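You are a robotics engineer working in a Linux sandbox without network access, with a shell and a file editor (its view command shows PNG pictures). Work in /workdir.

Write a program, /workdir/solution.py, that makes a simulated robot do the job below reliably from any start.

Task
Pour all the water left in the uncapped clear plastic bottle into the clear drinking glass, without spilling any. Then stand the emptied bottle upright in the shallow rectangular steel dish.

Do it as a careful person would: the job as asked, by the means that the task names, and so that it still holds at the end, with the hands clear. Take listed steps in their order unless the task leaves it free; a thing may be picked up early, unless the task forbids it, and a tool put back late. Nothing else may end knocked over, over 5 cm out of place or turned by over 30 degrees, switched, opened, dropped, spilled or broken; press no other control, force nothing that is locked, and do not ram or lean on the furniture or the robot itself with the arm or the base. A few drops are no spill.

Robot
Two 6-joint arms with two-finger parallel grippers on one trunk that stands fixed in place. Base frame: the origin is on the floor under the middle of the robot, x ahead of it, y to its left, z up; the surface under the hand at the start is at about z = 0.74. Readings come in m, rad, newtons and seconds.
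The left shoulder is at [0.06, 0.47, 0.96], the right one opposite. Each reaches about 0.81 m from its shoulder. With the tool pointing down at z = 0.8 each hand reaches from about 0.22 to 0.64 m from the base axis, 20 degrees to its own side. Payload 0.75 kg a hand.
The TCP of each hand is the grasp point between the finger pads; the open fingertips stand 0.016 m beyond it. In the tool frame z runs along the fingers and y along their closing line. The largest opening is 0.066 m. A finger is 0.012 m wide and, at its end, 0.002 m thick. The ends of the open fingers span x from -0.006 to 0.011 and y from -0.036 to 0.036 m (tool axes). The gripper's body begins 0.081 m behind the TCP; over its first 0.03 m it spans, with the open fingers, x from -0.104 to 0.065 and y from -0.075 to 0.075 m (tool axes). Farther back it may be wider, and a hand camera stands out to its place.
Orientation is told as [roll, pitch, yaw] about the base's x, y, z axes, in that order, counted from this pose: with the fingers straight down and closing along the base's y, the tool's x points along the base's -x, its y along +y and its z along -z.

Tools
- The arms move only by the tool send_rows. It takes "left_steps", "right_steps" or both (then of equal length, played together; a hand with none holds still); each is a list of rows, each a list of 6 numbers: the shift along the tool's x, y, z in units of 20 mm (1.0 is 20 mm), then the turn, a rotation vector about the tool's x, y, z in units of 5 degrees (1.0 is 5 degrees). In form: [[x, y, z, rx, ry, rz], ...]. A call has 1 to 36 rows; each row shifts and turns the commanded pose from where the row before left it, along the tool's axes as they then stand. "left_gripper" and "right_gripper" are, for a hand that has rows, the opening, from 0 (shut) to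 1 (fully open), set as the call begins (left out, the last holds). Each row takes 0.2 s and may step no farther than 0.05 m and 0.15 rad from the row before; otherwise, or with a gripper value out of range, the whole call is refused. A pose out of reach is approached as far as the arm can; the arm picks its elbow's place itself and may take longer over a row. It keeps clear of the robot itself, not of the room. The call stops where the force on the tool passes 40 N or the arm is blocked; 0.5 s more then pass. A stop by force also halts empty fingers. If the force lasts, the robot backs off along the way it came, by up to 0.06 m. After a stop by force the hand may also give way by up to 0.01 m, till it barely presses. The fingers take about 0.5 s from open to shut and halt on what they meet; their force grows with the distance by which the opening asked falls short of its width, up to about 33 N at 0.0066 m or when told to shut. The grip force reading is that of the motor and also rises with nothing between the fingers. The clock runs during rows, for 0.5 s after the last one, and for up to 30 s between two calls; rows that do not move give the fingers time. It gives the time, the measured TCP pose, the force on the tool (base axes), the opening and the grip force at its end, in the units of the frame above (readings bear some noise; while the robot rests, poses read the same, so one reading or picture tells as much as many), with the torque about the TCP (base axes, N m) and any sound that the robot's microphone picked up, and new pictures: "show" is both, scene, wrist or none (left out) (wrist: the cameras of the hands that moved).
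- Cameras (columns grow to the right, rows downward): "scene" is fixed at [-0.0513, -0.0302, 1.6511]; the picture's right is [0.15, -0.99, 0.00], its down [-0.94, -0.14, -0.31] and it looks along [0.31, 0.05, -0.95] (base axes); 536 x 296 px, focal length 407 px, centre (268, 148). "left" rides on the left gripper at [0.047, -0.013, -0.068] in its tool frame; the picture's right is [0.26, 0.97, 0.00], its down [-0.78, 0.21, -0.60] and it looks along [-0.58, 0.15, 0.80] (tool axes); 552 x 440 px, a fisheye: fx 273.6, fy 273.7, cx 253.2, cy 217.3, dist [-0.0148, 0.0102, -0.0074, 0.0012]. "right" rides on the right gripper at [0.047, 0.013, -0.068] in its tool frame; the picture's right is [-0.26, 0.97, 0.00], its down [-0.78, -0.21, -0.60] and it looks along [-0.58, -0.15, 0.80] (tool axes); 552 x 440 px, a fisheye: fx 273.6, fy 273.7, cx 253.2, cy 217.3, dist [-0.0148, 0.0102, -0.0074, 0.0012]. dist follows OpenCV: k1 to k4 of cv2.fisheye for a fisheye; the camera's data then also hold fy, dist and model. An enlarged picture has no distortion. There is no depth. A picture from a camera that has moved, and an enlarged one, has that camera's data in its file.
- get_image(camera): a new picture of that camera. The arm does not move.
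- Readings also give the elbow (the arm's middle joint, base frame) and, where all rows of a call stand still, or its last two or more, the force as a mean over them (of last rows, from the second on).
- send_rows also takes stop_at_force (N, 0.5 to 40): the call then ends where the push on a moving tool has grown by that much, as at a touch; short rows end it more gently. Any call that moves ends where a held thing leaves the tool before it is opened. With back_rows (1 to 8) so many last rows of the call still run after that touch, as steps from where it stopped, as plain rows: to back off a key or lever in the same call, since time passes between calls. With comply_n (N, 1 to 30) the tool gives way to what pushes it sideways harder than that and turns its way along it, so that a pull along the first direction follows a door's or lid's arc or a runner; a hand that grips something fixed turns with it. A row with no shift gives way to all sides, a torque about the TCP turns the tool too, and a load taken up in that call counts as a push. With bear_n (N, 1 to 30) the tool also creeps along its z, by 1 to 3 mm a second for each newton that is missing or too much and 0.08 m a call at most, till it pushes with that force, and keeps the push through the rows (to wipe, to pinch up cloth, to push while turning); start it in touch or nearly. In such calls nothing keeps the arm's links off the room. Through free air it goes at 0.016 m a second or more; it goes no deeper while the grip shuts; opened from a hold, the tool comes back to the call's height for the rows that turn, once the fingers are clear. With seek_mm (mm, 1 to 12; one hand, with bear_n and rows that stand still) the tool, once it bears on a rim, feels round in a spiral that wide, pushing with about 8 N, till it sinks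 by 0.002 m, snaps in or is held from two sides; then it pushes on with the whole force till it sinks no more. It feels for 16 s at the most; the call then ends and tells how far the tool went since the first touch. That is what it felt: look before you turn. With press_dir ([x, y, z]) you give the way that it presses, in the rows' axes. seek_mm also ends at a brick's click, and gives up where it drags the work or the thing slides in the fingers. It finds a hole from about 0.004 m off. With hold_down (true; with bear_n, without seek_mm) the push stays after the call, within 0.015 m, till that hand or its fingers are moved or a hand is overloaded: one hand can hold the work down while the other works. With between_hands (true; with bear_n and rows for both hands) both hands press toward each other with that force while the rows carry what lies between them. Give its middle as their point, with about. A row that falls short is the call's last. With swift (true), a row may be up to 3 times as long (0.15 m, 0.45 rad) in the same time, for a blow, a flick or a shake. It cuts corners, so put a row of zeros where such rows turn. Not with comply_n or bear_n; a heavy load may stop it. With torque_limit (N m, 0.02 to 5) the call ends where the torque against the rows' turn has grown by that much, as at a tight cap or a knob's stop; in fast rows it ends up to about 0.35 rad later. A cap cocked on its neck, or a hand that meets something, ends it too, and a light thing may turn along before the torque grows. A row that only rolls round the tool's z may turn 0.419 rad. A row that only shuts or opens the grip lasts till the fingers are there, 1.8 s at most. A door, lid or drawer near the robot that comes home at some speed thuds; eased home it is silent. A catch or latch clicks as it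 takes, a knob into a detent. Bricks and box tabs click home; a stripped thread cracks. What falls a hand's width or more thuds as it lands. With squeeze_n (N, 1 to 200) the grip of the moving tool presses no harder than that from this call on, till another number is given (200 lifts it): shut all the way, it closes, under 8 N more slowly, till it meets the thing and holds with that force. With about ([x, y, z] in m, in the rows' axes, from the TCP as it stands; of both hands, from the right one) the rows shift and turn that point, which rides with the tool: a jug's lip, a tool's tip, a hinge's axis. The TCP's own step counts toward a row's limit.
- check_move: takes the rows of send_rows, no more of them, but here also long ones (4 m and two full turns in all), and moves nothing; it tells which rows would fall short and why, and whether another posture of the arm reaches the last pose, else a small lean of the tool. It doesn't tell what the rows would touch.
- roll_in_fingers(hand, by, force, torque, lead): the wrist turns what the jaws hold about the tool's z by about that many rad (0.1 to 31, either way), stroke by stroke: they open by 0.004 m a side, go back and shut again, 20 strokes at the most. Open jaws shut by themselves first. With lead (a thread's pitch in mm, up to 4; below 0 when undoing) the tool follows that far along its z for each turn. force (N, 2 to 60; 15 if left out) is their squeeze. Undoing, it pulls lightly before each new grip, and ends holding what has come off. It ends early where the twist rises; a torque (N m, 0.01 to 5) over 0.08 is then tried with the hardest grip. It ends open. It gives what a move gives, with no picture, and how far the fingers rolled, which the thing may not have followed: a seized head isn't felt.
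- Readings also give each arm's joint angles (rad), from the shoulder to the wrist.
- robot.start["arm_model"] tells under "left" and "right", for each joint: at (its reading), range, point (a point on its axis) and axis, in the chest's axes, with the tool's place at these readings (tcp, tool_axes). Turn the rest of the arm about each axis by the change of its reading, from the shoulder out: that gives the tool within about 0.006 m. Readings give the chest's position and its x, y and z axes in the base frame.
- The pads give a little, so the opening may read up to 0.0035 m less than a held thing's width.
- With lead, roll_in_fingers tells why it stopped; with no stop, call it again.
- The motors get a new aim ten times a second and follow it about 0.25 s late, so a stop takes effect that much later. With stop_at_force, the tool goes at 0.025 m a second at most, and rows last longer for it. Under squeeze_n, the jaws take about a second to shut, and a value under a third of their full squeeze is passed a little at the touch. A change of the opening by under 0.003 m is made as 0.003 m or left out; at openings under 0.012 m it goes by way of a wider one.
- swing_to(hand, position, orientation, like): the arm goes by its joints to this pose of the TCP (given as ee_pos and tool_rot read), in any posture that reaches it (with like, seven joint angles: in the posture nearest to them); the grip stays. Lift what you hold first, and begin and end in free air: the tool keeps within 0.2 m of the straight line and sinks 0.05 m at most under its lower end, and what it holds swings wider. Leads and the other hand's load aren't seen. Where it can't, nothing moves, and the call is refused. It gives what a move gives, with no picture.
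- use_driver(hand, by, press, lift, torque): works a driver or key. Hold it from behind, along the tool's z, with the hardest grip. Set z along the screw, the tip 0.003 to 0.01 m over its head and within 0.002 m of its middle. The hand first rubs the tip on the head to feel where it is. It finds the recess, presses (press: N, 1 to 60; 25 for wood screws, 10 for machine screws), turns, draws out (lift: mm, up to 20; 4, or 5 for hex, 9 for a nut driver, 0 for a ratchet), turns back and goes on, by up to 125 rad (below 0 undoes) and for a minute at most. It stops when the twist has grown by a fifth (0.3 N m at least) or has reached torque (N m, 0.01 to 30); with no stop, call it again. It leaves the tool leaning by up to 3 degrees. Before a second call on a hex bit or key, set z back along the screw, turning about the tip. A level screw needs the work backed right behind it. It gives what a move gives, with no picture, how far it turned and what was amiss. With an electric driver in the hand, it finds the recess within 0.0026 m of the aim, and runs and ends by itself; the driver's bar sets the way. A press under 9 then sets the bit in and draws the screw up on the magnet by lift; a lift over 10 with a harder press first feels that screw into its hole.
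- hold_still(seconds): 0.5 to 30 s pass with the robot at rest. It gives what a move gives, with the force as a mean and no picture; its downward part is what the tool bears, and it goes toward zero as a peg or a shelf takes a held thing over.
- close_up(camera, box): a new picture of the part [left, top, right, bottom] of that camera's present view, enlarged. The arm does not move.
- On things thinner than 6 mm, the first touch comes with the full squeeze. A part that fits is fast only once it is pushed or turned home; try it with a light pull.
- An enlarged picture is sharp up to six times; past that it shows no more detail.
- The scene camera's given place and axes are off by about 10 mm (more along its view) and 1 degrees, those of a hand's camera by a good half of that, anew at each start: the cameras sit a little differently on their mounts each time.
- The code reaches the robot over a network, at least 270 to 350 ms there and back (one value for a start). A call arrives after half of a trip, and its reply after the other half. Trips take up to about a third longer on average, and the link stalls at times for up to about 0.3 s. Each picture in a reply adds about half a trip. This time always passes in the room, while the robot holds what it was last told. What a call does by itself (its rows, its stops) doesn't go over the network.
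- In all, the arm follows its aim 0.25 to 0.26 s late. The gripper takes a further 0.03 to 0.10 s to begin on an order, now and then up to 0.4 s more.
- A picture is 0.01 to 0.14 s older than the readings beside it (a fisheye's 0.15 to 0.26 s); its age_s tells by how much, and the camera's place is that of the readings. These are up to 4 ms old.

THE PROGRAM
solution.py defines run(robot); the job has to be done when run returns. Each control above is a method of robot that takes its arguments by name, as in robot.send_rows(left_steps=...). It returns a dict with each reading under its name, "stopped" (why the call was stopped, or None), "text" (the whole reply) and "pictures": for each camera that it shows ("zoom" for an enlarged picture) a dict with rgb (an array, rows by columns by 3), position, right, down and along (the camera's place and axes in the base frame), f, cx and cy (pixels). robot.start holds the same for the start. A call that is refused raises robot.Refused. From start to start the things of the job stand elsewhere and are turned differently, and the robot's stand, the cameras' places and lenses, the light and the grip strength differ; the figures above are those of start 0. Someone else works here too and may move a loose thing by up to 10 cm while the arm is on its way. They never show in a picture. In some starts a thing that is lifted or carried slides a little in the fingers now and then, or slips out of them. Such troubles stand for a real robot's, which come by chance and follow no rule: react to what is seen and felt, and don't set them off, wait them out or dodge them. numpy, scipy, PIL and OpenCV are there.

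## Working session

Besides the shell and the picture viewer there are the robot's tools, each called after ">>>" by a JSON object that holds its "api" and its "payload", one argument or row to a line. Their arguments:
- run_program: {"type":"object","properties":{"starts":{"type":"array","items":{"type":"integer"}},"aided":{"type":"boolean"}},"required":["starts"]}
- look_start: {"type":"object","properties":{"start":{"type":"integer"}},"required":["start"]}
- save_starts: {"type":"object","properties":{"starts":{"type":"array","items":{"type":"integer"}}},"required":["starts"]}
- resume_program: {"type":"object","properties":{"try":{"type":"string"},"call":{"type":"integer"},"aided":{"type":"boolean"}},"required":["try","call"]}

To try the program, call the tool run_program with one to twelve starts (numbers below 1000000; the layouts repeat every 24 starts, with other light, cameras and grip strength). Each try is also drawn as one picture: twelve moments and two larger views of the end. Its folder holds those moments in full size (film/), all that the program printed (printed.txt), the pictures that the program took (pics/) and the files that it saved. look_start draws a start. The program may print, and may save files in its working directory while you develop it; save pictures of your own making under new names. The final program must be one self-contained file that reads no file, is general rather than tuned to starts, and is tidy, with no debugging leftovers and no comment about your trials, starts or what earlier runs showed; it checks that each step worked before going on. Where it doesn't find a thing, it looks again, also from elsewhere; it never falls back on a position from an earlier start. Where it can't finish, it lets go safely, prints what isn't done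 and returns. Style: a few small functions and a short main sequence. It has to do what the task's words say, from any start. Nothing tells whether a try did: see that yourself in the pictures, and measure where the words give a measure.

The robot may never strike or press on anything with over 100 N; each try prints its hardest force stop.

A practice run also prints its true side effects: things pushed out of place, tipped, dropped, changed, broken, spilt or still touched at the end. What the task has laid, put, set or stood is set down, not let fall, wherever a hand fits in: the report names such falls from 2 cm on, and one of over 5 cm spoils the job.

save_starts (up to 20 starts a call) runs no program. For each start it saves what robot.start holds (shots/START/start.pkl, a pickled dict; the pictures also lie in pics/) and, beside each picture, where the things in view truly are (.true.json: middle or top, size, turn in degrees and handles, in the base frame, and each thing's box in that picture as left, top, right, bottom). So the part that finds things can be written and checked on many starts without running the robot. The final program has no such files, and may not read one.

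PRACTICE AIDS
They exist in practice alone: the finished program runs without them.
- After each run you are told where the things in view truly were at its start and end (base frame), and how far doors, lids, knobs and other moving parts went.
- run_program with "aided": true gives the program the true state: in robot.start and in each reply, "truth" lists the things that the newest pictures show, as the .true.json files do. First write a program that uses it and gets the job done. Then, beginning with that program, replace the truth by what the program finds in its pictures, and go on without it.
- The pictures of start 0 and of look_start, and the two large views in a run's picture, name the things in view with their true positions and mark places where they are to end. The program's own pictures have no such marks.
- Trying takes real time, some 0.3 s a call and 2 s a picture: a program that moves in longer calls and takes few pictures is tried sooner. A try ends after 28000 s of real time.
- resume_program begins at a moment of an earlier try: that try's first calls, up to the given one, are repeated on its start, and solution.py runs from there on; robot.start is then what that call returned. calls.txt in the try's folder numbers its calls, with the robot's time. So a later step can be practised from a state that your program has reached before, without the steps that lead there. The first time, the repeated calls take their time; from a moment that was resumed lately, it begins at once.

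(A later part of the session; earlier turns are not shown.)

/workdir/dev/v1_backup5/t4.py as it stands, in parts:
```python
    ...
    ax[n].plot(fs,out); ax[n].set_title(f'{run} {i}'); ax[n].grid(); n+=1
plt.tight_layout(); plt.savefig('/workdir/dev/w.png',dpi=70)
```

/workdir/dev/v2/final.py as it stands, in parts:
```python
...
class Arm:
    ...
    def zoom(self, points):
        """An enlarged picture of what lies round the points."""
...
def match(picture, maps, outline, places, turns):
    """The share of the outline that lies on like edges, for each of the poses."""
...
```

View /workdir/runs/034_start5004/film.png

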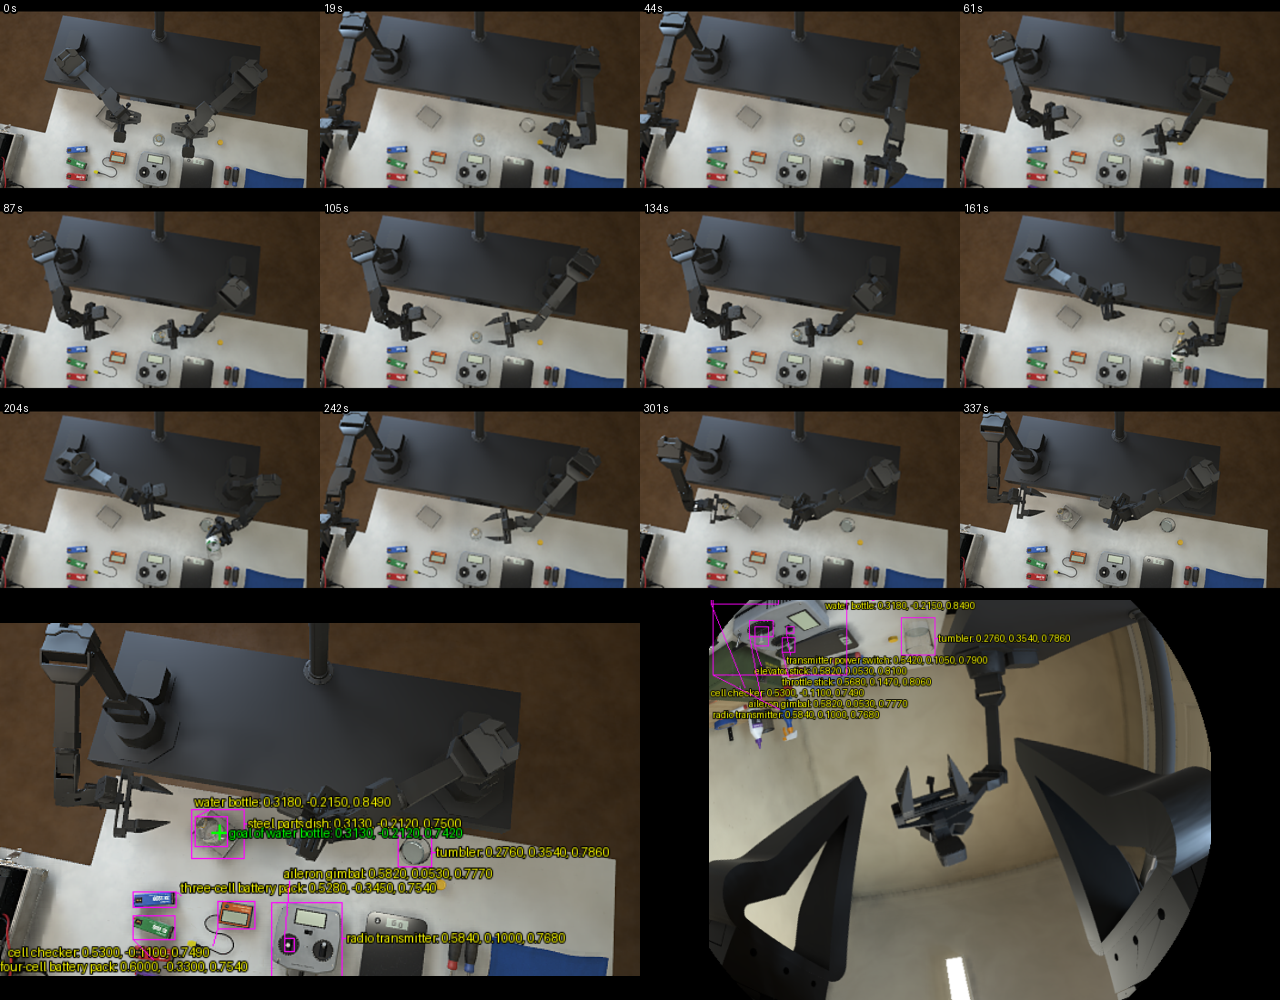

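```bash
cd /workdir/runs; cut -c1-170 034_start5003/calls.txt | sed -n 40,115p; ls 034_start5003/pics | tail -50 | tr '\n' ' '
```

```text
40 67.6 s send_rows
41 70.7 s send_rows
42 72.5 s send_rows
43 74.3 s send_rows
44 75.6 s send_rows
45 75.9 s close_up
46 77.5 s close_up
47 80.4 s swing_to
48 87.4 s send_rows
49 89.8 s swing_to
50 90.1 s close_up
51 91.7 s close_up
52 93.7 s send_rows
53 98.3 s send_rows
54 98.6 s close_up
55 99.2 s close_up
56 101.2 s close_up
57 103.2 s send_rows
58 104.6 s send_rows
59 105.0 s close_up
60 105.5 s close_up
61 107.3 s close_up
62 108.9 s send_rows
63 111.8 s send_rows
64 112.1 s close_up
65 112.6 s close_up
66 114.5 s close_up
67 116.2 s send_rows
68 119.5 s send_rows
69 119.8 s close_up
70 120.3 s close_up
71 122.3 s close_up
72 124.2 s send_rows
73 129.6 s send_rows
74 129.9 s close_up
75 130.4 s close_up
76 132.5 s close_up
77 134.2 s send_rows
78 137.9 s send_rows
79 138.2 s close_up
80 138.7 s close_up
81 140.6 s close_up
82 144.0 s hold_still
83 145.2 s send_rows
84 153.2 s send_rows
85 156.1 s swing_to
86 162.5 s send_rows
87 164.9 s swing_to
88 165.3 s close_up
89 167.3 s close_up
90 169.4 s send_rows
91 169.7 s close_up
92 170.2 s close_up
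93 172.4 s close_up
94 174.8 s send_rows
95 175.1 s close_up
96 175.6 s close_up
97 177.5 s close_up
98 180.2 s send_rows
99 181.4 s send_rows
100 182.6 s send_rows
101 182.9 s close_up
102 185.0 s close_up
103 185.9 s close_up
104 187.7 s send_rows
105 190.1 s send_rows
106 191.4 s send_rows
107 194.0 s send_rows
108 196.3 s send_rows
109 196.6 s close_up
110 198.7 s close_up
111 199.5 s close_up
083_zoom.json 083_zoom.png 084_zoom.json 084_zoom.png 088_zoom.json 088_zoom.png 089_zoom.json 089_zoom.png 090_zoom.json 090_zoom.png 094_zoom.json 094_zoom.png 095_zoom.json 095_zoom.png 096_zoom.json 096_zoom.png 100_zoom.json 100_zoom.png 101_zoom.json 101_zoom.png 102_zoom.json 102_zoom.png 112_zoom.json 112_zoom.png 113_zoom.json 113_zoom.png 115_zoom.json 115_zoom.png 116_zoom.json 116_zoom.png 117_zoom.json 117_zoom.png 120_zoom.json 120_zoom.png 121_zoom.json 121_zoom.png 122_zoom.json 122_zoom.png 127_zoom.json 127_zoom.png 128_zoom.json 128_zoom.png 129_zoom.json 129_zoom.png 136_zoom.json 136_zoom.png 137_zoom.json 137_zoom.png 138_zoom.json 138_zoom.png 
```

```bash
cd /workdir/dev/v2; cat > ends.py <<'E'
import sys,glob,cv2,numpy as np,re
runs=sorted(glob.glob('/workdir/runs/'+sys.argv[1]+'*'))
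tiles=[]
def fitimg(f,w,h,txt):
    im=cv2.imread(f); s=min(w/im.shape[1],h/im.shape[0]); im=cv2.resize(im,None,fx=s,fy=s,interpolation=cv2.INTER_AREA)
    im=im[::-1,::-1]
    t=np.zeros((h,w,3),np.uint8); t[:im.shape[0],:im.shape[1]]=im; cv2.putText(t,txt,(3,14),0,0.5,(0,255,255),1); return t
for r in runs:
    calls=[l.split()[-1] for l in open(r+'/calls.txt') if re.match(r'\d',l)]
    pics=sorted(glob.glob(r+'/pics/*zoom.png'))
    if 'hold_still' not in calls: continue
    k=len(calls)-1-calls[::-1].index('hold_still'); n=calls[:k].count('close_up')
    name=r.split('start')[-1]
    tiles.append(np.hstack([fitimg(pics[n-3],190,330,name+' glass'),fitimg(pics[n-1],250,330,'last tilt'),fitimg(pics[-2],160,330,'end')]))
while len(tiles)%3: tiles.append(np.zeros_like(tiles[0]))
cv2.imwrite('/workdir/dev/w.png',np.vstack([np.hstack(tiles[i:i+3]) for i in range(0,len(tiles),3)]))
E
python ends.py 034
```

```text
(no output)
```

View /workdir/dev/w.png

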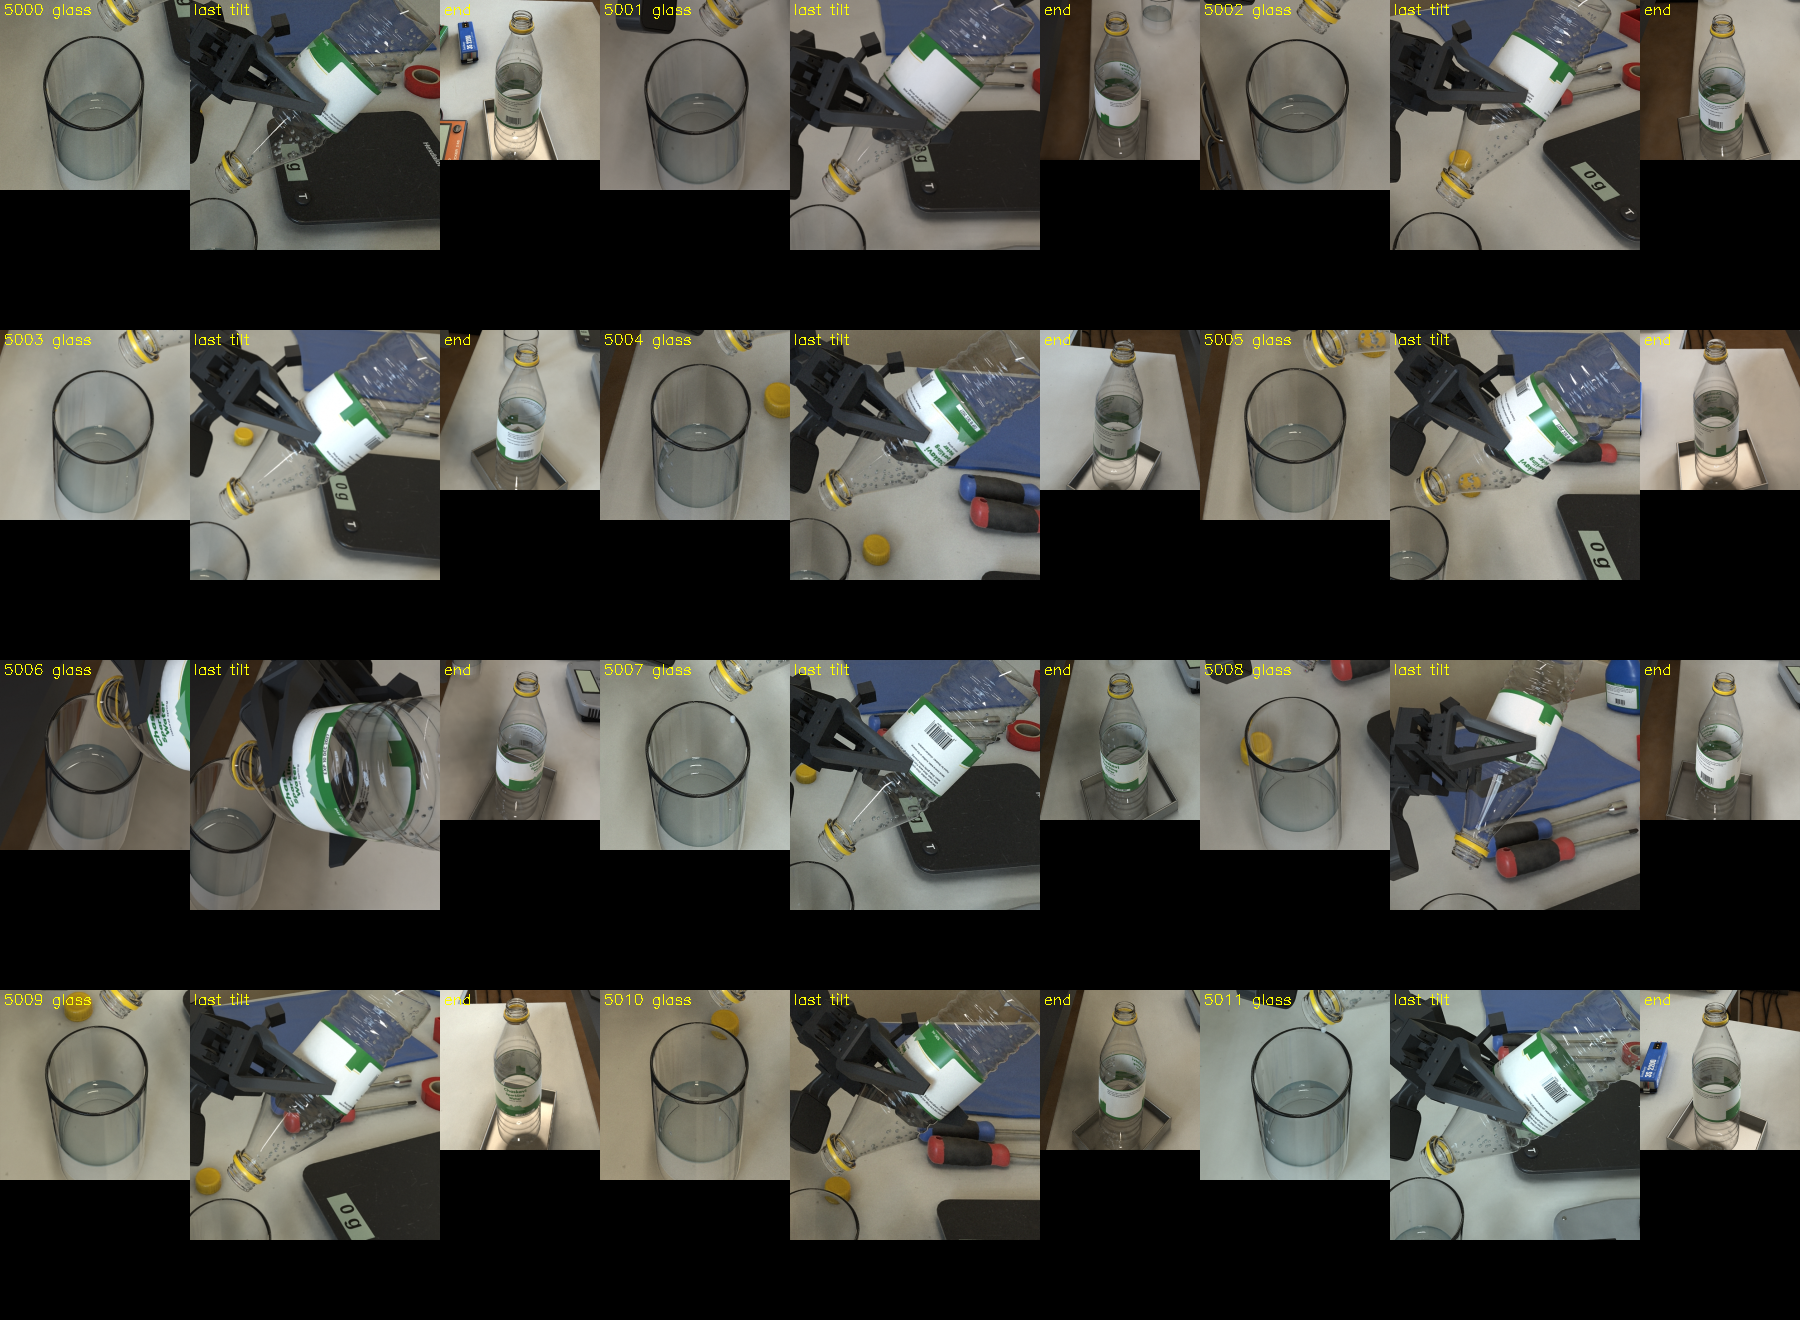

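>>> {"api": "run_program", "payload": {
  "starts": [5012,5013,5014,5015,5016,5017,5018,5019,5020,5021,5022,5023]
}}

```text
start 5012: the program ran to its end; ended at 390 s after 225 calls; force stops 0; side effects: none; picture: runs/035_start5012/film.png
truly, at the start (base frame, m): water bottle middle [0.291, 0.116, 0.846], turned -154.0 degrees; tumbler middle [0.247, 0.224, 0.786], turned 100.0 degrees; steel parts dish top [0.365, -0.207, 0.742], turned -180.0 degrees; steel parts dish middle [0.365, -0.207, 0.75], turned -180.0 degrees; cell checker middle [0.53, -0.11, 0.749], turned -90.0 degrees; elevator stick middle [0.582, 0.053, 0.81], turned to 0.0 degrees (shut 0.0, open 26.0); aileron gimbal middle [0.582, 0.053, 0.777], turned to 0.0 degrees (shut 0.0, open 26.0); kitchen scale tare button middle [0.479, 0.285, 0.759], slid to -0.0 (shut 0.0, open 0.002); radio transmitter middle [0.584, 0.1, 0.768], turned -90.0 degrees; checker lead middle [0.599, -0.15, 0.743]; rudder gimbal middle [0.582, 0.147, 0.777], turned to 0.0 degrees (shut 0.0, open 26.0); three-cell battery pack middle [0.528, -0.345, 0.754], turned -76.0 degrees; checker plug middle [0.629, -0.206, 0.745], turned 175.0 degrees; lid middle [0.35, 0.45, 0.746], turned -90.0 degrees
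truly, at the end (base frame, m): water bottle middle [0.368, -0.209, 0.849], turned -162.0 degrees; tumbler middle [0.247, 0.224, 0.786], turned 100.0 degrees; steel parts dish top [0.366, -0.207, 0.742], turned -180.0 degrees; steel parts dish middle [0.366, -0.207, 0.75], turned -180.0 degrees; three-cell battery pack middle [0.528, -0.345, 0.754], turned -76.0 degrees; elevator stick middle [0.582, 0.053, 0.81], turned to 0.0 degrees (shut 0.0, open 26.0); transmitter power switch middle [0.542, 0.105, 0.79], slid to 0.0 (shut 0.0, open 0.01); cell checker middle [0.53, -0.11, 0.749], turned -90.0 degrees; throttle stick middle [0.568, 0.147, 0.806], turned to -26.0 degrees (shut -26.0, open 26.0); four-cell battery pack middle [0.6, -0.33, 0.754], turned -99.0 degrees; aileron gimbal middle [0.582, 0.053, 0.777], turned to 0.0 degrees (shut 0.0, open 26.0); radio transmitter middle [0.584, 0.1, 0.768], turned -90.0 degrees; motor hold switch middle [0.628, 0.034, 0.804], turned to 18.0 degrees (shut -18.0, open 18.0); checker lead middle [0.599, -0.15, 0.743]; checker plug middle [0.629, -0.206, 0.745], turned 175.0 degrees; rudder gimbal middle [0.582, 0.147, 0.777], turned to 0.0 degrees (shut 0.0, open 26.0)
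truly, parts that move: elevator stick turns from 0 (shut) to 26 (open) degrees: 0 at the start, 0 to 0 on the way, 0 at the end; aileron gimbal turns from 0 (shut) to 26 (open) degrees: 0 at the start, 0 to 0 on the way, 0 at the end; kitchen scale tare button slides from 0 (shut) to 2 (open) mm: -0 at the start, -0 to -0 on the way, -0 at the end; rudder gimbal turns from 0 (shut) to 26 (open) degrees: 0 at the start, 0 to 0 on the way, 0 at the end; steel box latch turns from 0 (shut) to 110 (open) degrees: -0 at the start, -0 to -0 on the way, -0 at the end; throttle stick turns from -26 (shut) to 26 (open) degrees: -26 at the start, -26 to -26 on the way, -26 at the end; transmitter power switch slides from 0 (shut) to 10 (open) mm: 0 at the start, 0 to 0 on the way, 0 at the end; left case latch turns from 0 (shut) to 146 (open) degrees: 146 at the start, 146 to 146 on the way, 146 at the end

start 5013: the program ran to its end; ended at 276 s after 148 calls; force stops 0; side effects: none; picture: runs/035_start5013/film.png
truly, at the start (base frame, m): water bottle middle [0.24, 0.005, 0.846], turned -45.0 degrees; tumbler middle [0.341, 0.289, 0.786], turned -77.0 degrees; steel parts dish top [0.338, -0.235, 0.742], turned -176.0 degrees; kitchen scale tare button middle [0.479, 0.285, 0.759], slid to -0.0 (shut 0.0, open 0.002); elevator stick middle [0.582, 0.053, 0.81], turned to 0.0 degrees (shut 0.0, open 26.0); steel parts dish middle [0.338, -0.235, 0.75], turned -176.0 degrees; radio transmitter middle [0.584, 0.1, 0.768], turned -90.0 degrees; rudder gimbal middle [0.582, 0.147, 0.777], turned to 0.0 degrees (shut 0.0, open 26.0); aileron gimbal middle [0.582, 0.053, 0.777], turned to 0.0 degrees (shut 0.0, open 26.0); checker step key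 middle [0.512, -0.138, 0.759], slid to -0.0 (shut 0.0, open 0.002); cell checker middle [0.53, -0.11, 0.749], turned -90.0 degrees; lid middle [0.35, 0.45, 0.746], turned -90.0 degrees; kitchen scale middle [0.565, 0.34, 0.749], turned -90.0 degrees; steel box latch middle [0.695, 0.23, 0.817], turned to -0.0 degrees (shut 0.0, open 110.0)
truly, at the end (base frame, m): water bottle middle [0.343, -0.236, 0.849], turned -81.0 degrees; tumbler middle [0.341, 0.289, 0.786], turned -77.0 degrees; steel parts dish top [0.339, -0.235, 0.742], turned -176.0 degrees; steel parts dish middle [0.339, -0.235, 0.75], turned -176.0 degrees; three-cell battery pack middle [0.528, -0.346, 0.754], turned -76.0 degrees; checker step key middle [0.512, -0.138, 0.759], slid to -0.0 (shut 0.0, open 0.002); elevator stick middle [0.582, 0.053, 0.81], turned to 0.0 degrees (shut 0.0, open 26.0); transmitter power switch middle [0.542, 0.105, 0.79], slid to 0.0 (shut 0.0, open 0.01); four-cell battery pack middle [0.6, -0.331, 0.754], turned -99.0 degrees; throttle stick middle [0.568, 0.147, 0.806], turned to -26.0 degrees (shut -26.0, open 26.0); cell checker middle [0.53, -0.11, 0.749], turned -90.0 degrees; aileron gimbal middle [0.582, 0.053, 0.777], turned to 0.0 degrees (shut 0.0, open 26.0); motor hold switch middle [0.628, 0.034, 0.804], turned to 18.0 degrees (shut -18.0, open 18.0); radio transmitter middle [0.584, 0.1, 0.768], turned -90.0 degrees
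truly, parts that move: kitchen scale tare button slides from 0 (shut) to 2 (open) mm: -0 at the start, -0 to -0 on the way, -0 at the end; elevator stick turns from 0 (shut) to 26 (open) degrees: 0 at the start, 0 to 0 on the way, 0 at the end; rudder gimbal turns from 0 (shut) to 26 (open) degrees: 0 at the start, 0 to 0 on the way, 0 at the end; aileron gimbal turns from 0 (shut) to 26 (open) degrees: 0 at the start, 0 to 0 on the way, 0 at the end; checker step key slides from 0 (shut) to 2 (open) mm: -0 at the start, -0 to -0 on the way, -0 at the end; steel box latch turns from 0 (shut) to 110 (open) degrees: -0 at the start, -0 to -0 on the way, -0 at the end; throttle stick turns from -26 (shut) to 26 (open) degrees: -26 at the start, -26 to -26 on the way, -26 at the end; transmitter power switch slides from 0 (shut) to 10 (open) mm: 0 at the start, 0 to 0 on the way, 0 at the end

start 5014: the program ran to its end; ended at 209 s after 123 calls; force stops 0; side effects: none; picture: runs/035_start5014/film.png
truly, at the start (base frame, m): water bottle middle [0.384, -0.024, 0.846], turned 60.0 degrees; tumbler middle [0.291, 0.174, 0.786], turned 82.0 degrees; steel parts dish top [0.29, -0.159, 0.742], turned -111.0 degrees; steel parts dish middle [0.29, -0.159, 0.75], turned -111.0 degrees; elevator stick middle [0.582, 0.053, 0.81], turned to 0.0 degrees (shut 0.0, open 26.0); radio transmitter middle [0.584, 0.1, 0.768], turned -90.0 degrees; kitchen scale tare button middle [0.479, 0.285, 0.759], slid to -0.0 (shut 0.0, open 0.002); aileron gimbal middle [0.582, 0.053, 0.777], turned to 0.0 degrees (shut 0.0, open 26.0); rudder gimbal middle [0.582, 0.147, 0.777], turned to 0.0 degrees (shut 0.0, open 26.0); cell checker middle [0.53,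 -0.11, 0.749], turned -90.0 degrees
truly, at the end (base frame, m): water bottle middle [0.29, -0.156, 0.849], turned 36.0 degrees; tumbler middle [0.291, 0.174, 0.786], turned 82.0 degrees; steel parts dish top [0.29, -0.159, 0.742], turned -111.0 degrees; steel parts dish middle [0.29, -0.159, 0.75], turned -111.0 degrees; checker step key middle [0.512, -0.138, 0.759], slid to -0.0 (shut 0.0, open 0.002); cell checker middle [0.53, -0.11, 0.749], turned -90.0 degrees; elevator stick middle [0.582, 0.053, 0.81], turned to 0.0 degrees (shut 0.0, open 26.0); aileron gimbal middle [0.582, 0.053, 0.777], turned to 0.0 degrees (shut 0.0, open 26.0); checker lead middle [0.599, -0.15, 0.743]
truly, parts that move: elevator stick turns from 0 (shut) to 26 (open) degrees: 0 at the start, 0 to 0 on the way, 0 at the end; kitchen scale tare button slides from 0 (shut) to 2 (open) mm: -0 at the start, -0 to -0 on the way, -0 at the end; aileron gimbal turns from 0 (shut) to 26 (open) degrees: 0 at the start, 0 to 0 on the way, 0 at the end; rudder gimbal turns from 0 (shut) to 26 (open) degrees: 0 at the start, 0 to 0 on the way, 0 at the end; steel box latch turns from 0 (shut) to 110 (open) degrees: -0 at the start, -0 to -0 on the way, -0 at the end; throttle stick turns from -26 (shut) to 26 (open) degrees: -26 at the start, -26 to -26 on the way, -26 at the end; transmitter power switch slides from 0 (shut) to 10 (open) mm: 0 at the start, 0 to 0 on the way, 0 at the end; left case latch turns from 0 (shut) to 146 (open) degrees: 146 at the start, 146 to 146 on the way, 146 at the end

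start 5015: the program ran to its end; ended at 208 s after 117 calls; force stops 0; side effects: none; picture: runs/035_start5015/film.png
truly, at the start (base frame, m): water bottle middle [0.439, 0.084, 0.846], turned -153.0 degrees; tumbler middle [0.422, 0.262, 0.786], turned -53.0 degrees; steel parts dish top [0.423, -0.057, 0.742], turned 16.0 degrees; steel parts dish middle [0.423, -0.057, 0.75], turned 16.0 degrees; checker step key middle [0.562, -0.138, 0.759], slid to -0.0 (shut 0.0, open 0.002); cell checker middle [0.58, -0.11, 0.749], turned -90.0 degrees; elevator stick middle [0.632, 0.053, 0.81], turned to 0.0 degrees (shut 0.0, open 26.0); aileron gimbal middle [0.632, 0.053, 0.777], turned to 0.0 degrees (shut 0.0, open 26.0); lid middle [0.4, 0.45, 0.746], turned -90.0 degrees; kitchen scale tare button middle [0.529, 0.285, 0.759], slid to -0.0 (shut 0.0, open 0.002); radio transmitter middle [0.634, 0.1, 0.768], turned -90.0 degrees; checker lead middle [0.649, -0.15, 0.743]
truly, at the end (base frame, m): water bottle middle [0.423, -0.06, 0.849], turned -142.0 degrees; tumbler middle [0.422, 0.262, 0.786], turned -53.0 degrees; steel parts dish top [0.423, -0.057, 0.742], turned 16.0 degrees; steel parts dish middle [0.423, -0.057, 0.75], turned 16.0 degrees; elevator stick middle [0.632, 0.053, 0.81], turned to 0.0 degrees (shut 0.0, open 26.0); checker step key middle [0.562, -0.138, 0.759], slid to -0.0 (shut 0.0, open 0.002); aileron gimbal middle [0.632, 0.053, 0.777], turned to 0.0 degrees (shut 0.0, open 26.0); cell checker middle [0.58, -0.11, 0.749], turned -90.0 degrees; radio transmitter middle [0.634, 0.1, 0.768], turned -90.0 degrees; rudder gimbal middle [0.632, 0.147, 0.777], turned to 0.0 degrees (shut 0.0, open 26.0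); checker lead middle [0.649, -0.15, 0.743]
truly, parts that move: checker step key slides from 0 (shut) to 2 (open) mm: -0 at the start, -0 to -0 on the way, -0 at the end; elevator stick turns from 0 (shut) to 26 (open) degrees: 0 at the start, 0 to 0 on the way, 0 at the end; aileron gimbal turns from 0 (shut) to 26 (open) degrees: 0 at the start, 0 to 0 on the way, 0 at the end; kitchen scale tare button slides from 0 (shut) to 2 (open) mm: -0 at the start, -0 to -0 on the way, -0 at the end; transmitter power switch slides from 0 (shut) to 10 (open) mm: 0 at the start, 0 to 0 on the way, 0 at the end; steel box latch turns from 0 (shut) to 110 (open) degrees: -0 at the start, -0 to -0 on the way, -0 at the end; steel box lid turns from 0 (shut) to 100 (open) degrees: -0 at the start, -0 to -0 on the way, -0 at the end; motor hold switch turns from -18 (shut) to 18 (open) degrees: 18 at the start, 18 to 18 on the way, 18 at the end

start 5016: the program ran to its end; ended at 200 s after 114 calls; force stops 0; side effects: none; picture: runs/035_start5016/film.png
truly, at the start (base frame, m): water bottle middle [0.234, 0.071, 0.846], turned 26.0 degrees; tumbler middle [0.38, 0.137, 0.786], turned 155.0 degrees; steel parts dish top [0.256, -0.107, 0.742], turned -5.0 degrees; steel parts dish middle [0.256, -0.107, 0.75], turned -5.0 degrees; checker step key middle [0.512, -0.138, 0.759], slid to -0.0 (shut 0.0, open 0.002); cell checker middle [0.53, -0.11, 0.749], turned -90.0 degrees; elevator stick middle [0.582, 0.053, 0.81], turned to 0.0 degrees (shut 0.0, open 26.0); kitchen scale tare button middle [0.479, 0.285, 0.759], slid to -0.0 (shut 0.0, open 0.002); checker lead middle [0.599, -0.15, 0.743]; aileron gimbal middle [0.582, 0.053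, 0.777], turned to 0.0 degrees (shut 0.0, open 26.0); three-cell battery pack middle [0.528, -0.345, 0.754], turned -76.0 degrees; radio transmitter middle [0.584, 0.1, 0.768], turned -90.0 degrees; rudder gimbal middle [0.582, 0.147, 0.777], turned to 0.0 degrees (shut 0.0, open 26.0); checker plug middle [0.629, -0.206, 0.745], turned 175.0 degrees; lid middle [0.35, 0.45, 0.746], turned -90.0 degrees; four-cell battery pack middle [0.6, -0.33, 0.754], turned -99.0 degrees
truly, at the end (base frame, m): water bottle middle [0.255, -0.108, 0.849], turned 35.0 degrees; tumbler middle [0.38, 0.137, 0.786], turned 155.0 degrees; steel parts dish top [0.256, -0.107, 0.742], turned -5.0 degrees; steel parts dish middle [0.256, -0.107, 0.75], turned -5.0 degrees; checker step key middle [0.512, -0.138, 0.759], slid to -0.0 (shut 0.0, open 0.002); cell checker middle [0.53, -0.11, 0.749], turned -90.0 degrees; elevator stick middle [0.582, 0.053, 0.81], turned to 0.0 degrees (shut 0.0, open 26.0); three-cell battery pack middle [0.528, -0.345, 0.754], turned -76.0 degrees; aileron gimbal middle [0.582, 0.053, 0.777], turned to 0.0 degrees (shut 0.0, open 26.0); throttle stick middle [0.568, 0.147, 0.806], turned to -26.0 degrees (shut -26.0, open 26.0); radio transmitter middle [0.584, 0.1, 0.768], turned -90.0 degrees
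truly, parts that move: checker step key slides from 0 (shut) to 2 (open) mm: -0 at the start, -0 to -0 on the way, -0 at the end; elevator stick turns from 0 (shut) to 26 (open) degrees: 0 at the start, 0 to 0 on the way, 0 at the end; kitchen scale tare button slides from 0 (shut) to 2 (open) mm: -0 at the start, -0 to -0 on the way, -0 at the end; aileron gimbal turns from 0 (shut) to 26 (open) degrees: 0 at the start, 0 to 0 on the way, 0 at the end; rudder gimbal turns from 0 (shut) to 26 (open) degrees: 0 at the start, 0 to 0 on the way, 0 at the end; steel box latch turns from 0 (shut) to 110 (open) degrees: -0 at the start, -0 to -0 on the way, -0 at the end; throttle stick turns from -26 (shut) to 26 (open) degrees: -26 at the start, -26 to -26 on the way, -26 at the end; transmitter power switch slides from 0 (shut) to 10 (open) mm: 0 at the start, 0 to 0 on the way, 0 at the end

start 5017: the program ran to its end; ended at 268 s after 149 calls; force stops 0; side effects: none; picture: runs/035_start5017/film.png
truly, at the start (base frame, m): water bottle middle [0.285, 0.097, 0.846], turned -37.0 degrees; tumbler middle [0.365, 0.346, 0.786], turned -41.0 degrees; steel parts dish top [0.464, -0.115, 0.742], turned -53.0 degrees; lid middle [0.4, 0.45, 0.746], turned -90.0 degrees; kitchen scale tare button middle [0.529, 0.285, 0.759], slid to -0.0 (shut 0.0, open 0.002); steel parts dish middle [0.464, -0.115, 0.75], turned -53.0 degrees; kitchen scale middle [0.615, 0.34, 0.749], turned -90.0 degrees; cross screwdriver middle [0.625, 0.505, 0.755], turned -2.0 degrees; checker step key middle [0.562, -0.138, 0.759], slid to -0.0 (shut 0.0, open 0.002); cell checker middle [0.58, -0.11, 0.749], turned -90.0 degrees; rudder gimbal middle [0.632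, 0.147, 0.777], turned to 0.0 degrees (shut 0.0, open 26.0); elevator stick middle [0.632, 0.053, 0.81], turned to 0.0 degrees (shut 0.0, open 26.0); nut driver middle [0.635, 0.552, 0.755], turned 0.0 degrees; steel box latch middle [0.745, 0.23, 0.817], turned to -0.0 degrees (shut 0.0, open 110.0); aileron gimbal middle [0.632, 0.053, 0.777], turned to 0.0 degrees (shut 0.0, open 26.0); radio transmitter middle [0.634, 0.1, 0.768], turned -90.0 degrees
truly, at the end (base frame, m): water bottle middle [0.469, -0.12, 0.849], turned -78.0 degrees; tumbler middle [0.365, 0.346, 0.786], turned -41.0 degrees; steel parts dish top [0.464, -0.115, 0.742], turned -53.0 degrees; steel parts dish middle [0.464, -0.115, 0.75], turned -53.0 degrees; throttle stick middle [0.618, 0.147, 0.806], turned to -26.0 degrees (shut -26.0, open 26.0); transmitter power switch middle [0.592, 0.105, 0.79], slid to 0.0 (shut 0.0, open 0.01); elevator stick middle [0.632, 0.053, 0.81], turned to 0.0 degrees (shut 0.0, open 26.0); checker step key middle [0.562, -0.138, 0.759], slid to -0.0 (shut 0.0, open 0.002); cell checker middle [0.58, -0.11, 0.749], turned -90.0 degrees; rudder gimbal middle [0.632, 0.147, 0.777], turned to 0.0 degrees (shut 0.0, open 26.0); aileron gimbal middle [0.632, 0.053, 0.777], turned to 0.0 degrees (shut 0.0, open 26.0); radio transmitter middle [0.634, 0.1, 0.768], turned -90.0 degrees; motor hold switch middle [0.678, 0.034, 0.804], turned to 18.0 degrees (shut -18.0, open 18.0); checker lead middle [0.649, -0.15, 0.743]; kitchen scale tare button middle [0.529, 0.285, 0.759], slid to -0.0 (shut 0.0, open 0.002); three-cell battery pack middle [0.578, -0.345, 0.754], turned -76.0 degrees
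truly, parts that move: kitchen scale tare button slides from 0 (shut) to 2 (open) mm: -0 at the start, -0 to -0 on the way, -0 at the end; checker step key slides from 0 (shut) to 2 (open) mm: -0 at the start, -0 to -0 on the way, -0 at the end; rudder gimbal turns from 0 (shut) to 26 (open) degrees: 0 at the start, 0 to 0 on the way, 0 at the end; elevator stick turns from 0 (shut) to 26 (open) degrees: 0 at the start, 0 to 0 on the way, 0 at the end; steel box latch turns from 0 (shut) to 110 (open) degrees: -0 at the start, -0 to -0 on the way, -0 at the end; aileron gimbal turns from 0 (shut) to 26 (open) degrees: 0 at the start, 0 to 0 on the way, 0 at the end; steel box lid turns from 0 (shut) to 100 (open) degrees: -0 at the start, -0 to -0 on the way, -0 at the end; tester knob turns from -120 (shut) to 120 (open) degrees: 0 at the start, 0 to 0 on the way, 0 at the end

start 5018: the program ran to its end; ended at 215 s after 122 calls; force stops 0; side effects: none; picture: runs/035_start5018/film.png
truly, at the start (base frame, m): water bottle middle [0.299, 0.05, 0.846], turned -165.0 degrees; tumbler middle [0.374, 0.336, 0.786], turned 60.0 degrees; steel parts dish top [0.282, -0.091, 0.742], turned 16.0 degrees; steel parts dish middle [0.282, -0.091, 0.75], turned 16.0 degrees; kitchen scale tare button middle [0.479, 0.335, 0.759], slid to -0.0 (shut 0.0, open 0.002); lid middle [0.35, 0.5, 0.746], turned -90.0 degrees; kitchen scale middle [0.565, 0.39, 0.749], turned -90.0 degrees; checker step key middle [0.512, -0.088, 0.759], slid to -0.0 (shut 0.0, open 0.002); cross screwdriver middle [0.575, 0.555, 0.755], turned -2.0 degrees; cell checker middle [0.53, -0.06, 0.749], turned -90.0 degrees; steel box latch middle [0.695, 0.28, 0.817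], turned to -0.0 degrees (shut 0.0, open 110.0); elevator stick middle [0.582, 0.103, 0.81], turned to 0.0 degrees (shut 0.0, open 26.0); transmitter power switch middle [0.542, 0.155, 0.79], slid to 0.0 (shut 0.0, open 0.01); rudder gimbal middle [0.582, 0.197, 0.777], turned to 0.0 degrees (shut 0.0, open 26.0); nut driver middle [0.585, 0.602, 0.755], turned 0.0 degrees; aileron gimbal middle [0.582, 0.103, 0.777], turned to 0.0 degrees (shut 0.0, open 26.0)
truly, at the end (base frame, m): water bottle middle [0.28, -0.094, 0.849], turned 172.0 degrees; tumbler middle [0.374, 0.336, 0.786], turned 60.0 degrees; steel parts dish top [0.282, -0.091, 0.742], turned 16.0 degrees; steel parts dish middle [0.282, -0.091, 0.75], turned 16.0 degrees; checker step key middle [0.512, -0.088, 0.759], slid to -0.0 (shut 0.0, open 0.002); cell checker middle [0.53, -0.06, 0.749], turned -90.0 degrees; elevator stick middle [0.582, 0.103, 0.81], turned to 0.0 degrees (shut 0.0, open 26.0); transmitter power switch middle [0.542, 0.155, 0.79], slid to 0.0 (shut 0.0, open 0.01)
truly, parts that move: kitchen scale tare button slides from 0 (shut) to 2 (open) mm: -0 at the start, -0 to -0 on the way, -0 at the end; checker step key slides from 0 (shut) to 2 (open) mm: -0 at the start, -0 to -0 on the way, -0 at the end; steel box latch turns from 0 (shut) to 110 (open) degrees: -0 at the start, -0 to -0 on the way, -0 at the end; elevator stick turns from 0 (shut) to 26 (open) degrees: 0 at the start, 0 to 0 on the way, 0 at the end; transmitter power switch slides from 0 (shut) to 10 (open) mm: 0 at the start, 0 to 0 on the way, 0 at the end; rudder gimbal turns from 0 (shut) to 26 (open) degrees: 0 at the start, 0 to 0 on the way, 0 at the end; aileron gimbal turns from 0 (shut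) to 26 (open) degrees: 0 at the start, 0 to 0 on the way, 0 at the end; steel box lid turns from 0 (shut) to 100 (open) degrees: -0 at the start, -0 to -0 on the way, -0 at the end

start 5019: the program ran to its end; ended at 197 s after 116 calls; force stops 0; side effects: none; picture: runs/035_start5019/film.png
truly, at the start (base frame, m): water bottle middle [0.405, 0.115, 0.846], turned 62.0 degrees; tumbler middle [0.337, 0.29, 0.786], turned 93.0 degrees; steel parts dish top [0.295, -0.092, 0.742], turned -60.0 degrees; steel parts dish middle [0.295, -0.092, 0.75], turned -60.0 degrees; checker step key middle [0.512, -0.088, 0.759], slid to -0.0 (shut 0.0, open 0.002); cell checker middle [0.53, -0.06, 0.749], turned -90.0 degrees; elevator stick middle [0.582, 0.103, 0.81], turned to 0.0 degrees (shut 0.0, open 26.0); aileron gimbal middle [0.582, 0.103, 0.777], turned to 0.0 degrees (shut 0.0, open 26.0); radio transmitter middle [0.584, 0.15, 0.768], turned -90.0 degrees; checker lead middle [0.599, -0.1, 0.743]
truly, at the end (base frame, m): water bottle middle [0.291, -0.089, 0.849], turned 40.0 degrees; tumbler middle [0.337, 0.29, 0.786], turned 93.0 degrees; steel parts dish top [0.295, -0.092, 0.742], turned -60.0 degrees; steel parts dish middle [0.295, -0.092, 0.75], turned -60.0 degrees; checker step key middle [0.512, -0.088, 0.759], slid to -0.0 (shut 0.0, open 0.002); cell checker middle [0.53, -0.06, 0.749], turned -90.0 degrees; aileron gimbal middle [0.582, 0.103, 0.777], turned to 0.0 degrees (shut 0.0, open 26.0); checker lead middle [0.599, -0.1, 0.743]; radio transmitter middle [0.584, 0.15, 0.768], turned -90.0 degrees; three-cell battery pack middle [0.528, -0.295, 0.754], turned -76.0 degrees
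truly, parts that move: checker step key slides from 0 (shut) to 2 (open) mm: -0 at the start, -0 to -0 on the way, -0 at the end; elevator stick turns from 0 (shut) to 26 (open) degrees: 0 at the start, 0 to 0 on the way, 0 at the end; aileron gimbal turns from 0 (shut) to 26 (open) degrees: 0 at the start, 0 to 0 on the way, 0 at the end; steel box latch turns from 0 (shut) to 110 (open) degrees: -0 at the start, -0 to -0 on the way, -0 at the end; kitchen scale tare button slides from 0 (shut) to 2 (open) mm: -0 at the start, -0 to -0 on the way, -0 at the end; steel box lid turns from 0 (shut) to 100 (open) degrees: -0 at the start, -0 to -0 on the way, -0 at the end; rudder gimbal turns from 0 (shut) to 26 (open) degrees: 0 at the start, 0 to 0 on the way, 0 at the end; transmitter power switch slides from 0 (shut) to 10 (open) mm: 0 at the start, 0 to 0 on the way, 0 at the end

start 5020: the program ran to its end; ended at 273 s after 151 calls; force stops 0; side effects: none; picture: runs/035_start5020/film.png
truly, at the start (base frame, m): water bottle middle [0.284, -0.064, 0.846], turned 16.0 degrees; tumbler middle [0.326, 0.22, 0.786], turned 84.0 degrees; steel parts dish top [0.461, -0.149, 0.742], turned -125.0 degrees; steel parts dish middle [0.461, -0.149, 0.75], turned -125.0 degrees; kitchen scale tare button middle [0.529, 0.235, 0.759], slid to -0.0 (shut 0.0, open 0.002); throttle stick middle [0.618, 0.097, 0.806], turned to -26.0 degrees (shut -26.0, open 26.0); cell checker middle [0.58, -0.16, 0.749], turned -90.0 degrees; lid middle [0.4, 0.4, 0.746], turned -90.0 degrees; elevator stick middle [0.632, 0.003, 0.81], turned to 0.0 degrees (shut 0.0, open 26.0); radio transmitter middle [0.634, 0.05, 0.768], turned -90.0 degrees;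 rudder gimbal middle [0.632, 0.097, 0.777], turned to 0.0 degrees (shut 0.0, open 26.0); aileron gimbal middle [0.632, 0.003, 0.777], turned to 0.0 degrees (shut 0.0, open 26.0); kitchen scale middle [0.615, 0.29, 0.749], turned -90.0 degrees; checker lead middle [0.649, -0.2, 0.743]
truly, at the end (base frame, m): water bottle middle [0.463, -0.15, 0.849], turned -24.0 degrees; tumbler middle [0.326, 0.22, 0.786], turned 84.0 degrees; steel parts dish top [0.461, -0.149, 0.742], turned -125.0 degrees; steel parts dish middle [0.461, -0.149, 0.75], turned -125.0 degrees; checker step key middle [0.562, -0.188, 0.759], slid to -0.0 (shut 0.0, open 0.002); throttle stick middle [0.618, 0.097, 0.806], turned to -26.0 degrees (shut -26.0, open 26.0); transmitter power switch middle [0.592, 0.055, 0.79], slid to 0.0 (shut 0.0, open 0.01); elevator stick middle [0.632, 0.003, 0.81], turned to 0.0 degrees (shut 0.0, open 26.0); cell checker middle [0.58, -0.16, 0.749], turned -90.0 degrees; rudder gimbal middle [0.632, 0.097, 0.777], turned to 0.0 degrees (shut 0.0, open 26.0); radio transmitter middle [0.634, 0.05, 0.768], turned -90.0 degrees; aileron gimbal middle [0.632, 0.003, 0.777], turned to 0.0 degrees (shut 0.0, open 26.0); motor hold switch middle [0.678, -0.016, 0.804], turned to 18.0 degrees (shut -18.0, open 18.0); checker lead middle [0.649, -0.2, 0.743]; kitchen scale tare button middle [0.529, 0.235, 0.759], slid to -0.0 (shut 0.0, open 0.002); three-cell battery pack middle [0.578, -0.395, 0.754], turned -76.0 degrees
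truly, parts that move: kitchen scale tare button slides from 0 (shut) to 2 (open) mm: -0 at the start, -0 to -0 on the way, -0 at the end; throttle stick turns from -26 (shut) to 26 (open) degrees: -26 at the start, -26 to -26 on the way, -26 at the end; elevator stick turns from 0 (shut) to 26 (open) degrees: 0 at the start, 0 to 0 on the way, 0 at the end; rudder gimbal turns from 0 (shut) to 26 (open) degrees: 0 at the start, 0 to 0 on the way, 0 at the end; aileron gimbal turns from 0 (shut) to 26 (open) degrees: 0 at the start, 0 to 0 on the way, 0 at the end; transmitter power switch slides from 0 (shut) to 10 (open) mm: 0 at the start, 0 to 0 on the way, 0 at the end; steel box latch turns from 0 (shut) to 110 (open) degrees: -0 at the start, -0 to -0 on the way, -0 at the end; steel box lid turns from 0 (shut) to 100 (open) degrees: -0 at the start, -0 to -0 on the way, -0 at the end

start 5021: the program ran to its end; ended at 188 s after 106 calls; force stops 0; side effects: none; picture: runs/035_start5021/film.png
truly, at the start (base frame, m): water bottle middle [0.345, 0.07, 0.846], turned -142.0 degrees; tumbler middle [0.412, 0.368, 0.786], turned -103.0 degrees; steel parts dish top [0.293, -0.1, 0.742], turned 161.0 degrees; steel parts dish middle [0.293, -0.1, 0.75], turned 161.0 degrees; lid middle [0.4, 0.45, 0.746], turned -90.0 degrees; kitchen scale tare button middle [0.529, 0.285, 0.759], slid to -0.0 (shut 0.0, open 0.002); kitchen scale middle [0.615, 0.34, 0.749], turned -90.0 degrees; throttle stick middle [0.618, 0.147, 0.806], turned to -26.0 degrees (shut -26.0, open 26.0)
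truly, at the end (base frame, m): water bottle middle [0.295, -0.101, 0.849], turned -170.0 degrees; tumbler middle [0.412, 0.368, 0.786], turned -103.0 degrees; steel parts dish top [0.293, -0.1, 0.742], turned 161.0 degrees; steel parts dish middle [0.293, -0.1, 0.75], turned 161.0 degrees; checker step key middle [0.562, -0.138, 0.759], slid to -0.0 (shut 0.0, open 0.002); cell checker middle [0.58, -0.11, 0.749], turned -90.0 degrees; elevator stick middle [0.632, 0.053, 0.81], turned to 0.0 degrees (shut 0.0, open 26.0)
truly, parts that move: kitchen scale tare button slides from 0 (shut) to 2 (open) mm: -0 at the start, -0 to -0 on the way, -0 at the end; throttle stick turns from -26 (shut) to 26 (open) degrees: -26 at the start, -26 to -26 on the way, -26 at the end; rudder gimbal turns from 0 (shut) to 26 (open) degrees: 0 at the start, 0 to 0 on the way, 0 at the end; elevator stick turns from 0 (shut) to 26 (open) degrees: 0 at the start, 0 to 0 on the way, 0 at the end; aileron gimbal turns from 0 (shut) to 26 (open) degrees: 0 at the start, 0 to 0 on the way, 0 at the end; steel box latch turns from 0 (shut) to 110 (open) degrees: -0 at the start, -0 to -0 on the way, -0 at the end; checker step key slides from 0 (shut) to 2 (open) mm: -0 at the start, -0 to -0 on the way, -0 at the end; steel box lid turns from 0 (shut) to 100 (open) degrees: -0 at the start, -0 to -0 on the way, -0 at the end

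start 5022: the program ran to its end; ended at 225 s after 125 calls; force stops 0; side effects: none; picture: runs/035_start5022/film.png
truly, at the start (base frame, m): water bottle middle [0.3, -0.057, 0.846], turned -17.0 degrees; tumbler middle [0.249, 0.08, 0.786], turned 6.0 degrees; steel parts dish top [0.258, -0.24, 0.742], turned -157.0 degrees; checker step key middle [0.512, -0.188, 0.759], slid to -0.0 (shut 0.0, open 0.002); steel parts dish middle [0.258, -0.24, 0.75], turned -157.0 degrees; three-cell battery pack middle [0.528, -0.395, 0.754], turned -76.0 degrees; cell checker middle [0.53, -0.16, 0.749], turned -90.0 degrees; transmitter power switch middle [0.542, 0.055, 0.79], slid to 0.0 (shut 0.0, open 0.01); four-cell battery pack middle [0.6, -0.38, 0.754], turned -99.0 degrees; checker lead middle [0.599, -0.2, 0.743]; throttle stick middle [0.568, 0.097, 0.806], turned to -26.0 degrees (shut -26.0, open 26.0); elevator stick middle [0.582, 0.003, 0.81], turned to 0.0 degrees (shut 0.0, open 26.0); checker plug middle [0.629, -0.256, 0.745], turned 175.0 degrees; radio transmitter middle [0.584, 0.05, 0.768], turned -90.0 degrees; aileron gimbal middle [0.582, 0.003, 0.777], turned to 0.0 degrees (shut 0.0, open 26.0); kitchen scale tare button middle [0.479, 0.235, 0.759], slid to -0.0 (shut 0.0, open 0.002)
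truly, at the end (base frame, m): water bottle middle [0.26, -0.24, 0.849], turned -28.0 degrees; tumbler middle [0.249, 0.08, 0.786], turned 6.0 degrees; steel parts dish top [0.259, -0.24, 0.742], turned -157.0 degrees; steel parts dish middle [0.259, -0.24, 0.75], turned -157.0 degrees; three-cell battery pack middle [0.528, -0.395, 0.754], turned -76.0 degrees; cell checker middle [0.53, -0.16, 0.749], turned -90.0 degrees; transmitter power switch middle [0.542, 0.055, 0.79], slid to 0.0 (shut 0.0, open 0.01)
truly, parts that move: checker step key slides from 0 (shut) to 2 (open) mm: -0 at the start, -0 to -0 on the way, -0 at the end; transmitter power switch slides from 0 (shut) to 10 (open) mm: 0 at the start, 0 to 0 on the way, 0 at the end; throttle stick turns from -26 (shut) to 26 (open) degrees: -26 at the start, -26 to -26 on the way, -26 at the end; elevator stick turns from 0 (shut) to 26 (open) degrees: 0 at the start, 0 to 0 on the way, 0 at the end; aileron gimbal turns from 0 (shut) to 26 (open) degrees: 0 at the start, 0 to 0 on the way, 0 at the end; kitchen scale tare button slides from 0 (shut) to 2 (open) mm: -0 at the start, -0 to -0 on the way, -0 at the end; tester knob turns from -120 (shut) to 120 (open) degrees: 0 at the start, 0 to 0 on the way, 0 at the end; rudder gimbal turns from 0 (shut) to 26 (open) degrees: 0 at the start, 0 to 0 on the way, 0 at the end

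start 5023: the program ran to its end; ended at 278 s after 155 calls; force stops 0; side effects: none; picture: runs/035_start5023/film.png
truly, at the start (base frame, m): water bottle middle [0.325, 0.094, 0.846], turned 8.0 degrees; tumbler middle [0.467, 0.166, 0.786], turned -180.0 degrees; steel parts dish top [0.447, -0.113, 0.742], turned -36.0 degrees; steel parts dish middle [0.447, -0.113, 0.75], turned -36.0 degrees; kitchen scale tare button middle [0.529, 0.285, 0.759], slid to -0.0 (shut 0.0, open 0.002); lid middle [0.4, 0.45, 0.746], turned -90.0 degrees; checker step key middle [0.562, -0.138, 0.759], slid to -0.0 (shut 0.0, open 0.002); cell checker middle [0.58, -0.11, 0.749], turned -90.0 degrees; rudder gimbal middle [0.632, 0.147, 0.777], turned to 0.0 degrees (shut 0.0, open 26.0); elevator stick middle [0.632, 0.053, 0.81], turned to 0.0 degrees (shut 0.0, open 26.0)
truly, at the end (base frame, m): water bottle middle [0.448, -0.113, 0.849], turned -15.0 degrees; tumbler middle [0.467, 0.166, 0.786], turned -180.0 degrees; steel parts dish top [0.447, -0.113, 0.742], turned -36.0 degrees; steel parts dish middle [0.447, -0.113, 0.75], turned -36.0 degrees; checker step key middle [0.562, -0.138, 0.759], slid to -0.0 (shut 0.0, open 0.002); cell checker middle [0.58, -0.11, 0.749], turned -90.0 degrees; transmitter power switch middle [0.592, 0.105, 0.79], slid to 0.0 (shut 0.0, open 0.01); elevator stick middle [0.632, 0.053, 0.81], turned to 0.0 degrees (shut 0.0, open 26.0); throttle stick middle [0.618, 0.147, 0.806], turned to -26.0 degrees (shut -26.0, open 26.0); aileron gimbal middle [0.632, 0.053, 0.777], turned to 0.0 degrees (shut 0.0, open 26.0); radio transmitter middle [0.634, 0.1, 0.768], turned -90.0 degrees; rudder gimbal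 middle [0.632, 0.147, 0.777], turned to 0.0 degrees (shut 0.0, open 26.0); motor hold switch middle [0.678, 0.034, 0.804], turned to 18.0 degrees (shut -18.0, open 18.0); checker lead middle [0.649, -0.15, 0.743]; three-cell battery pack middle [0.578, -0.346, 0.754], turned -76.0 degrees; checker plug middle [0.679, -0.206, 0.745], turned 175.0 degrees
truly, parts that move: kitchen scale tare button slides from 0 (shut) to 2 (open) mm: -0 at the start, -0 to -0 on the way, -0 at the end; checker step key slides from 0 (shut) to 2 (open) mm: -0 at the start, -0 to -0 on the way, -0 at the end; rudder gimbal turns from 0 (shut) to 26 (open) degrees: 0 at the start, 0 to 0 on the way, 0 at the end; elevator stick turns from 0 (shut) to 26 (open) degrees: 0 at the start, 0 to 0 on the way, 0 at the end; transmitter power switch slides from 0 (shut) to 10 (open) mm: 0 at the start, 0 to 0 on the way, 0 at the end; aileron gimbal turns from 0 (shut) to 26 (open) degrees: 0 at the start, 0 to 0 on the way, 0 at the end; steel box latch turns from 0 (shut) to 110 (open) degrees: -0 at the start, -0 to -0 on the way, -0 at the end; steel box lid turns from 0 (shut) to 100 (open) degrees: -0 at the start, -0 to -0 on the way, -0 at the end
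```

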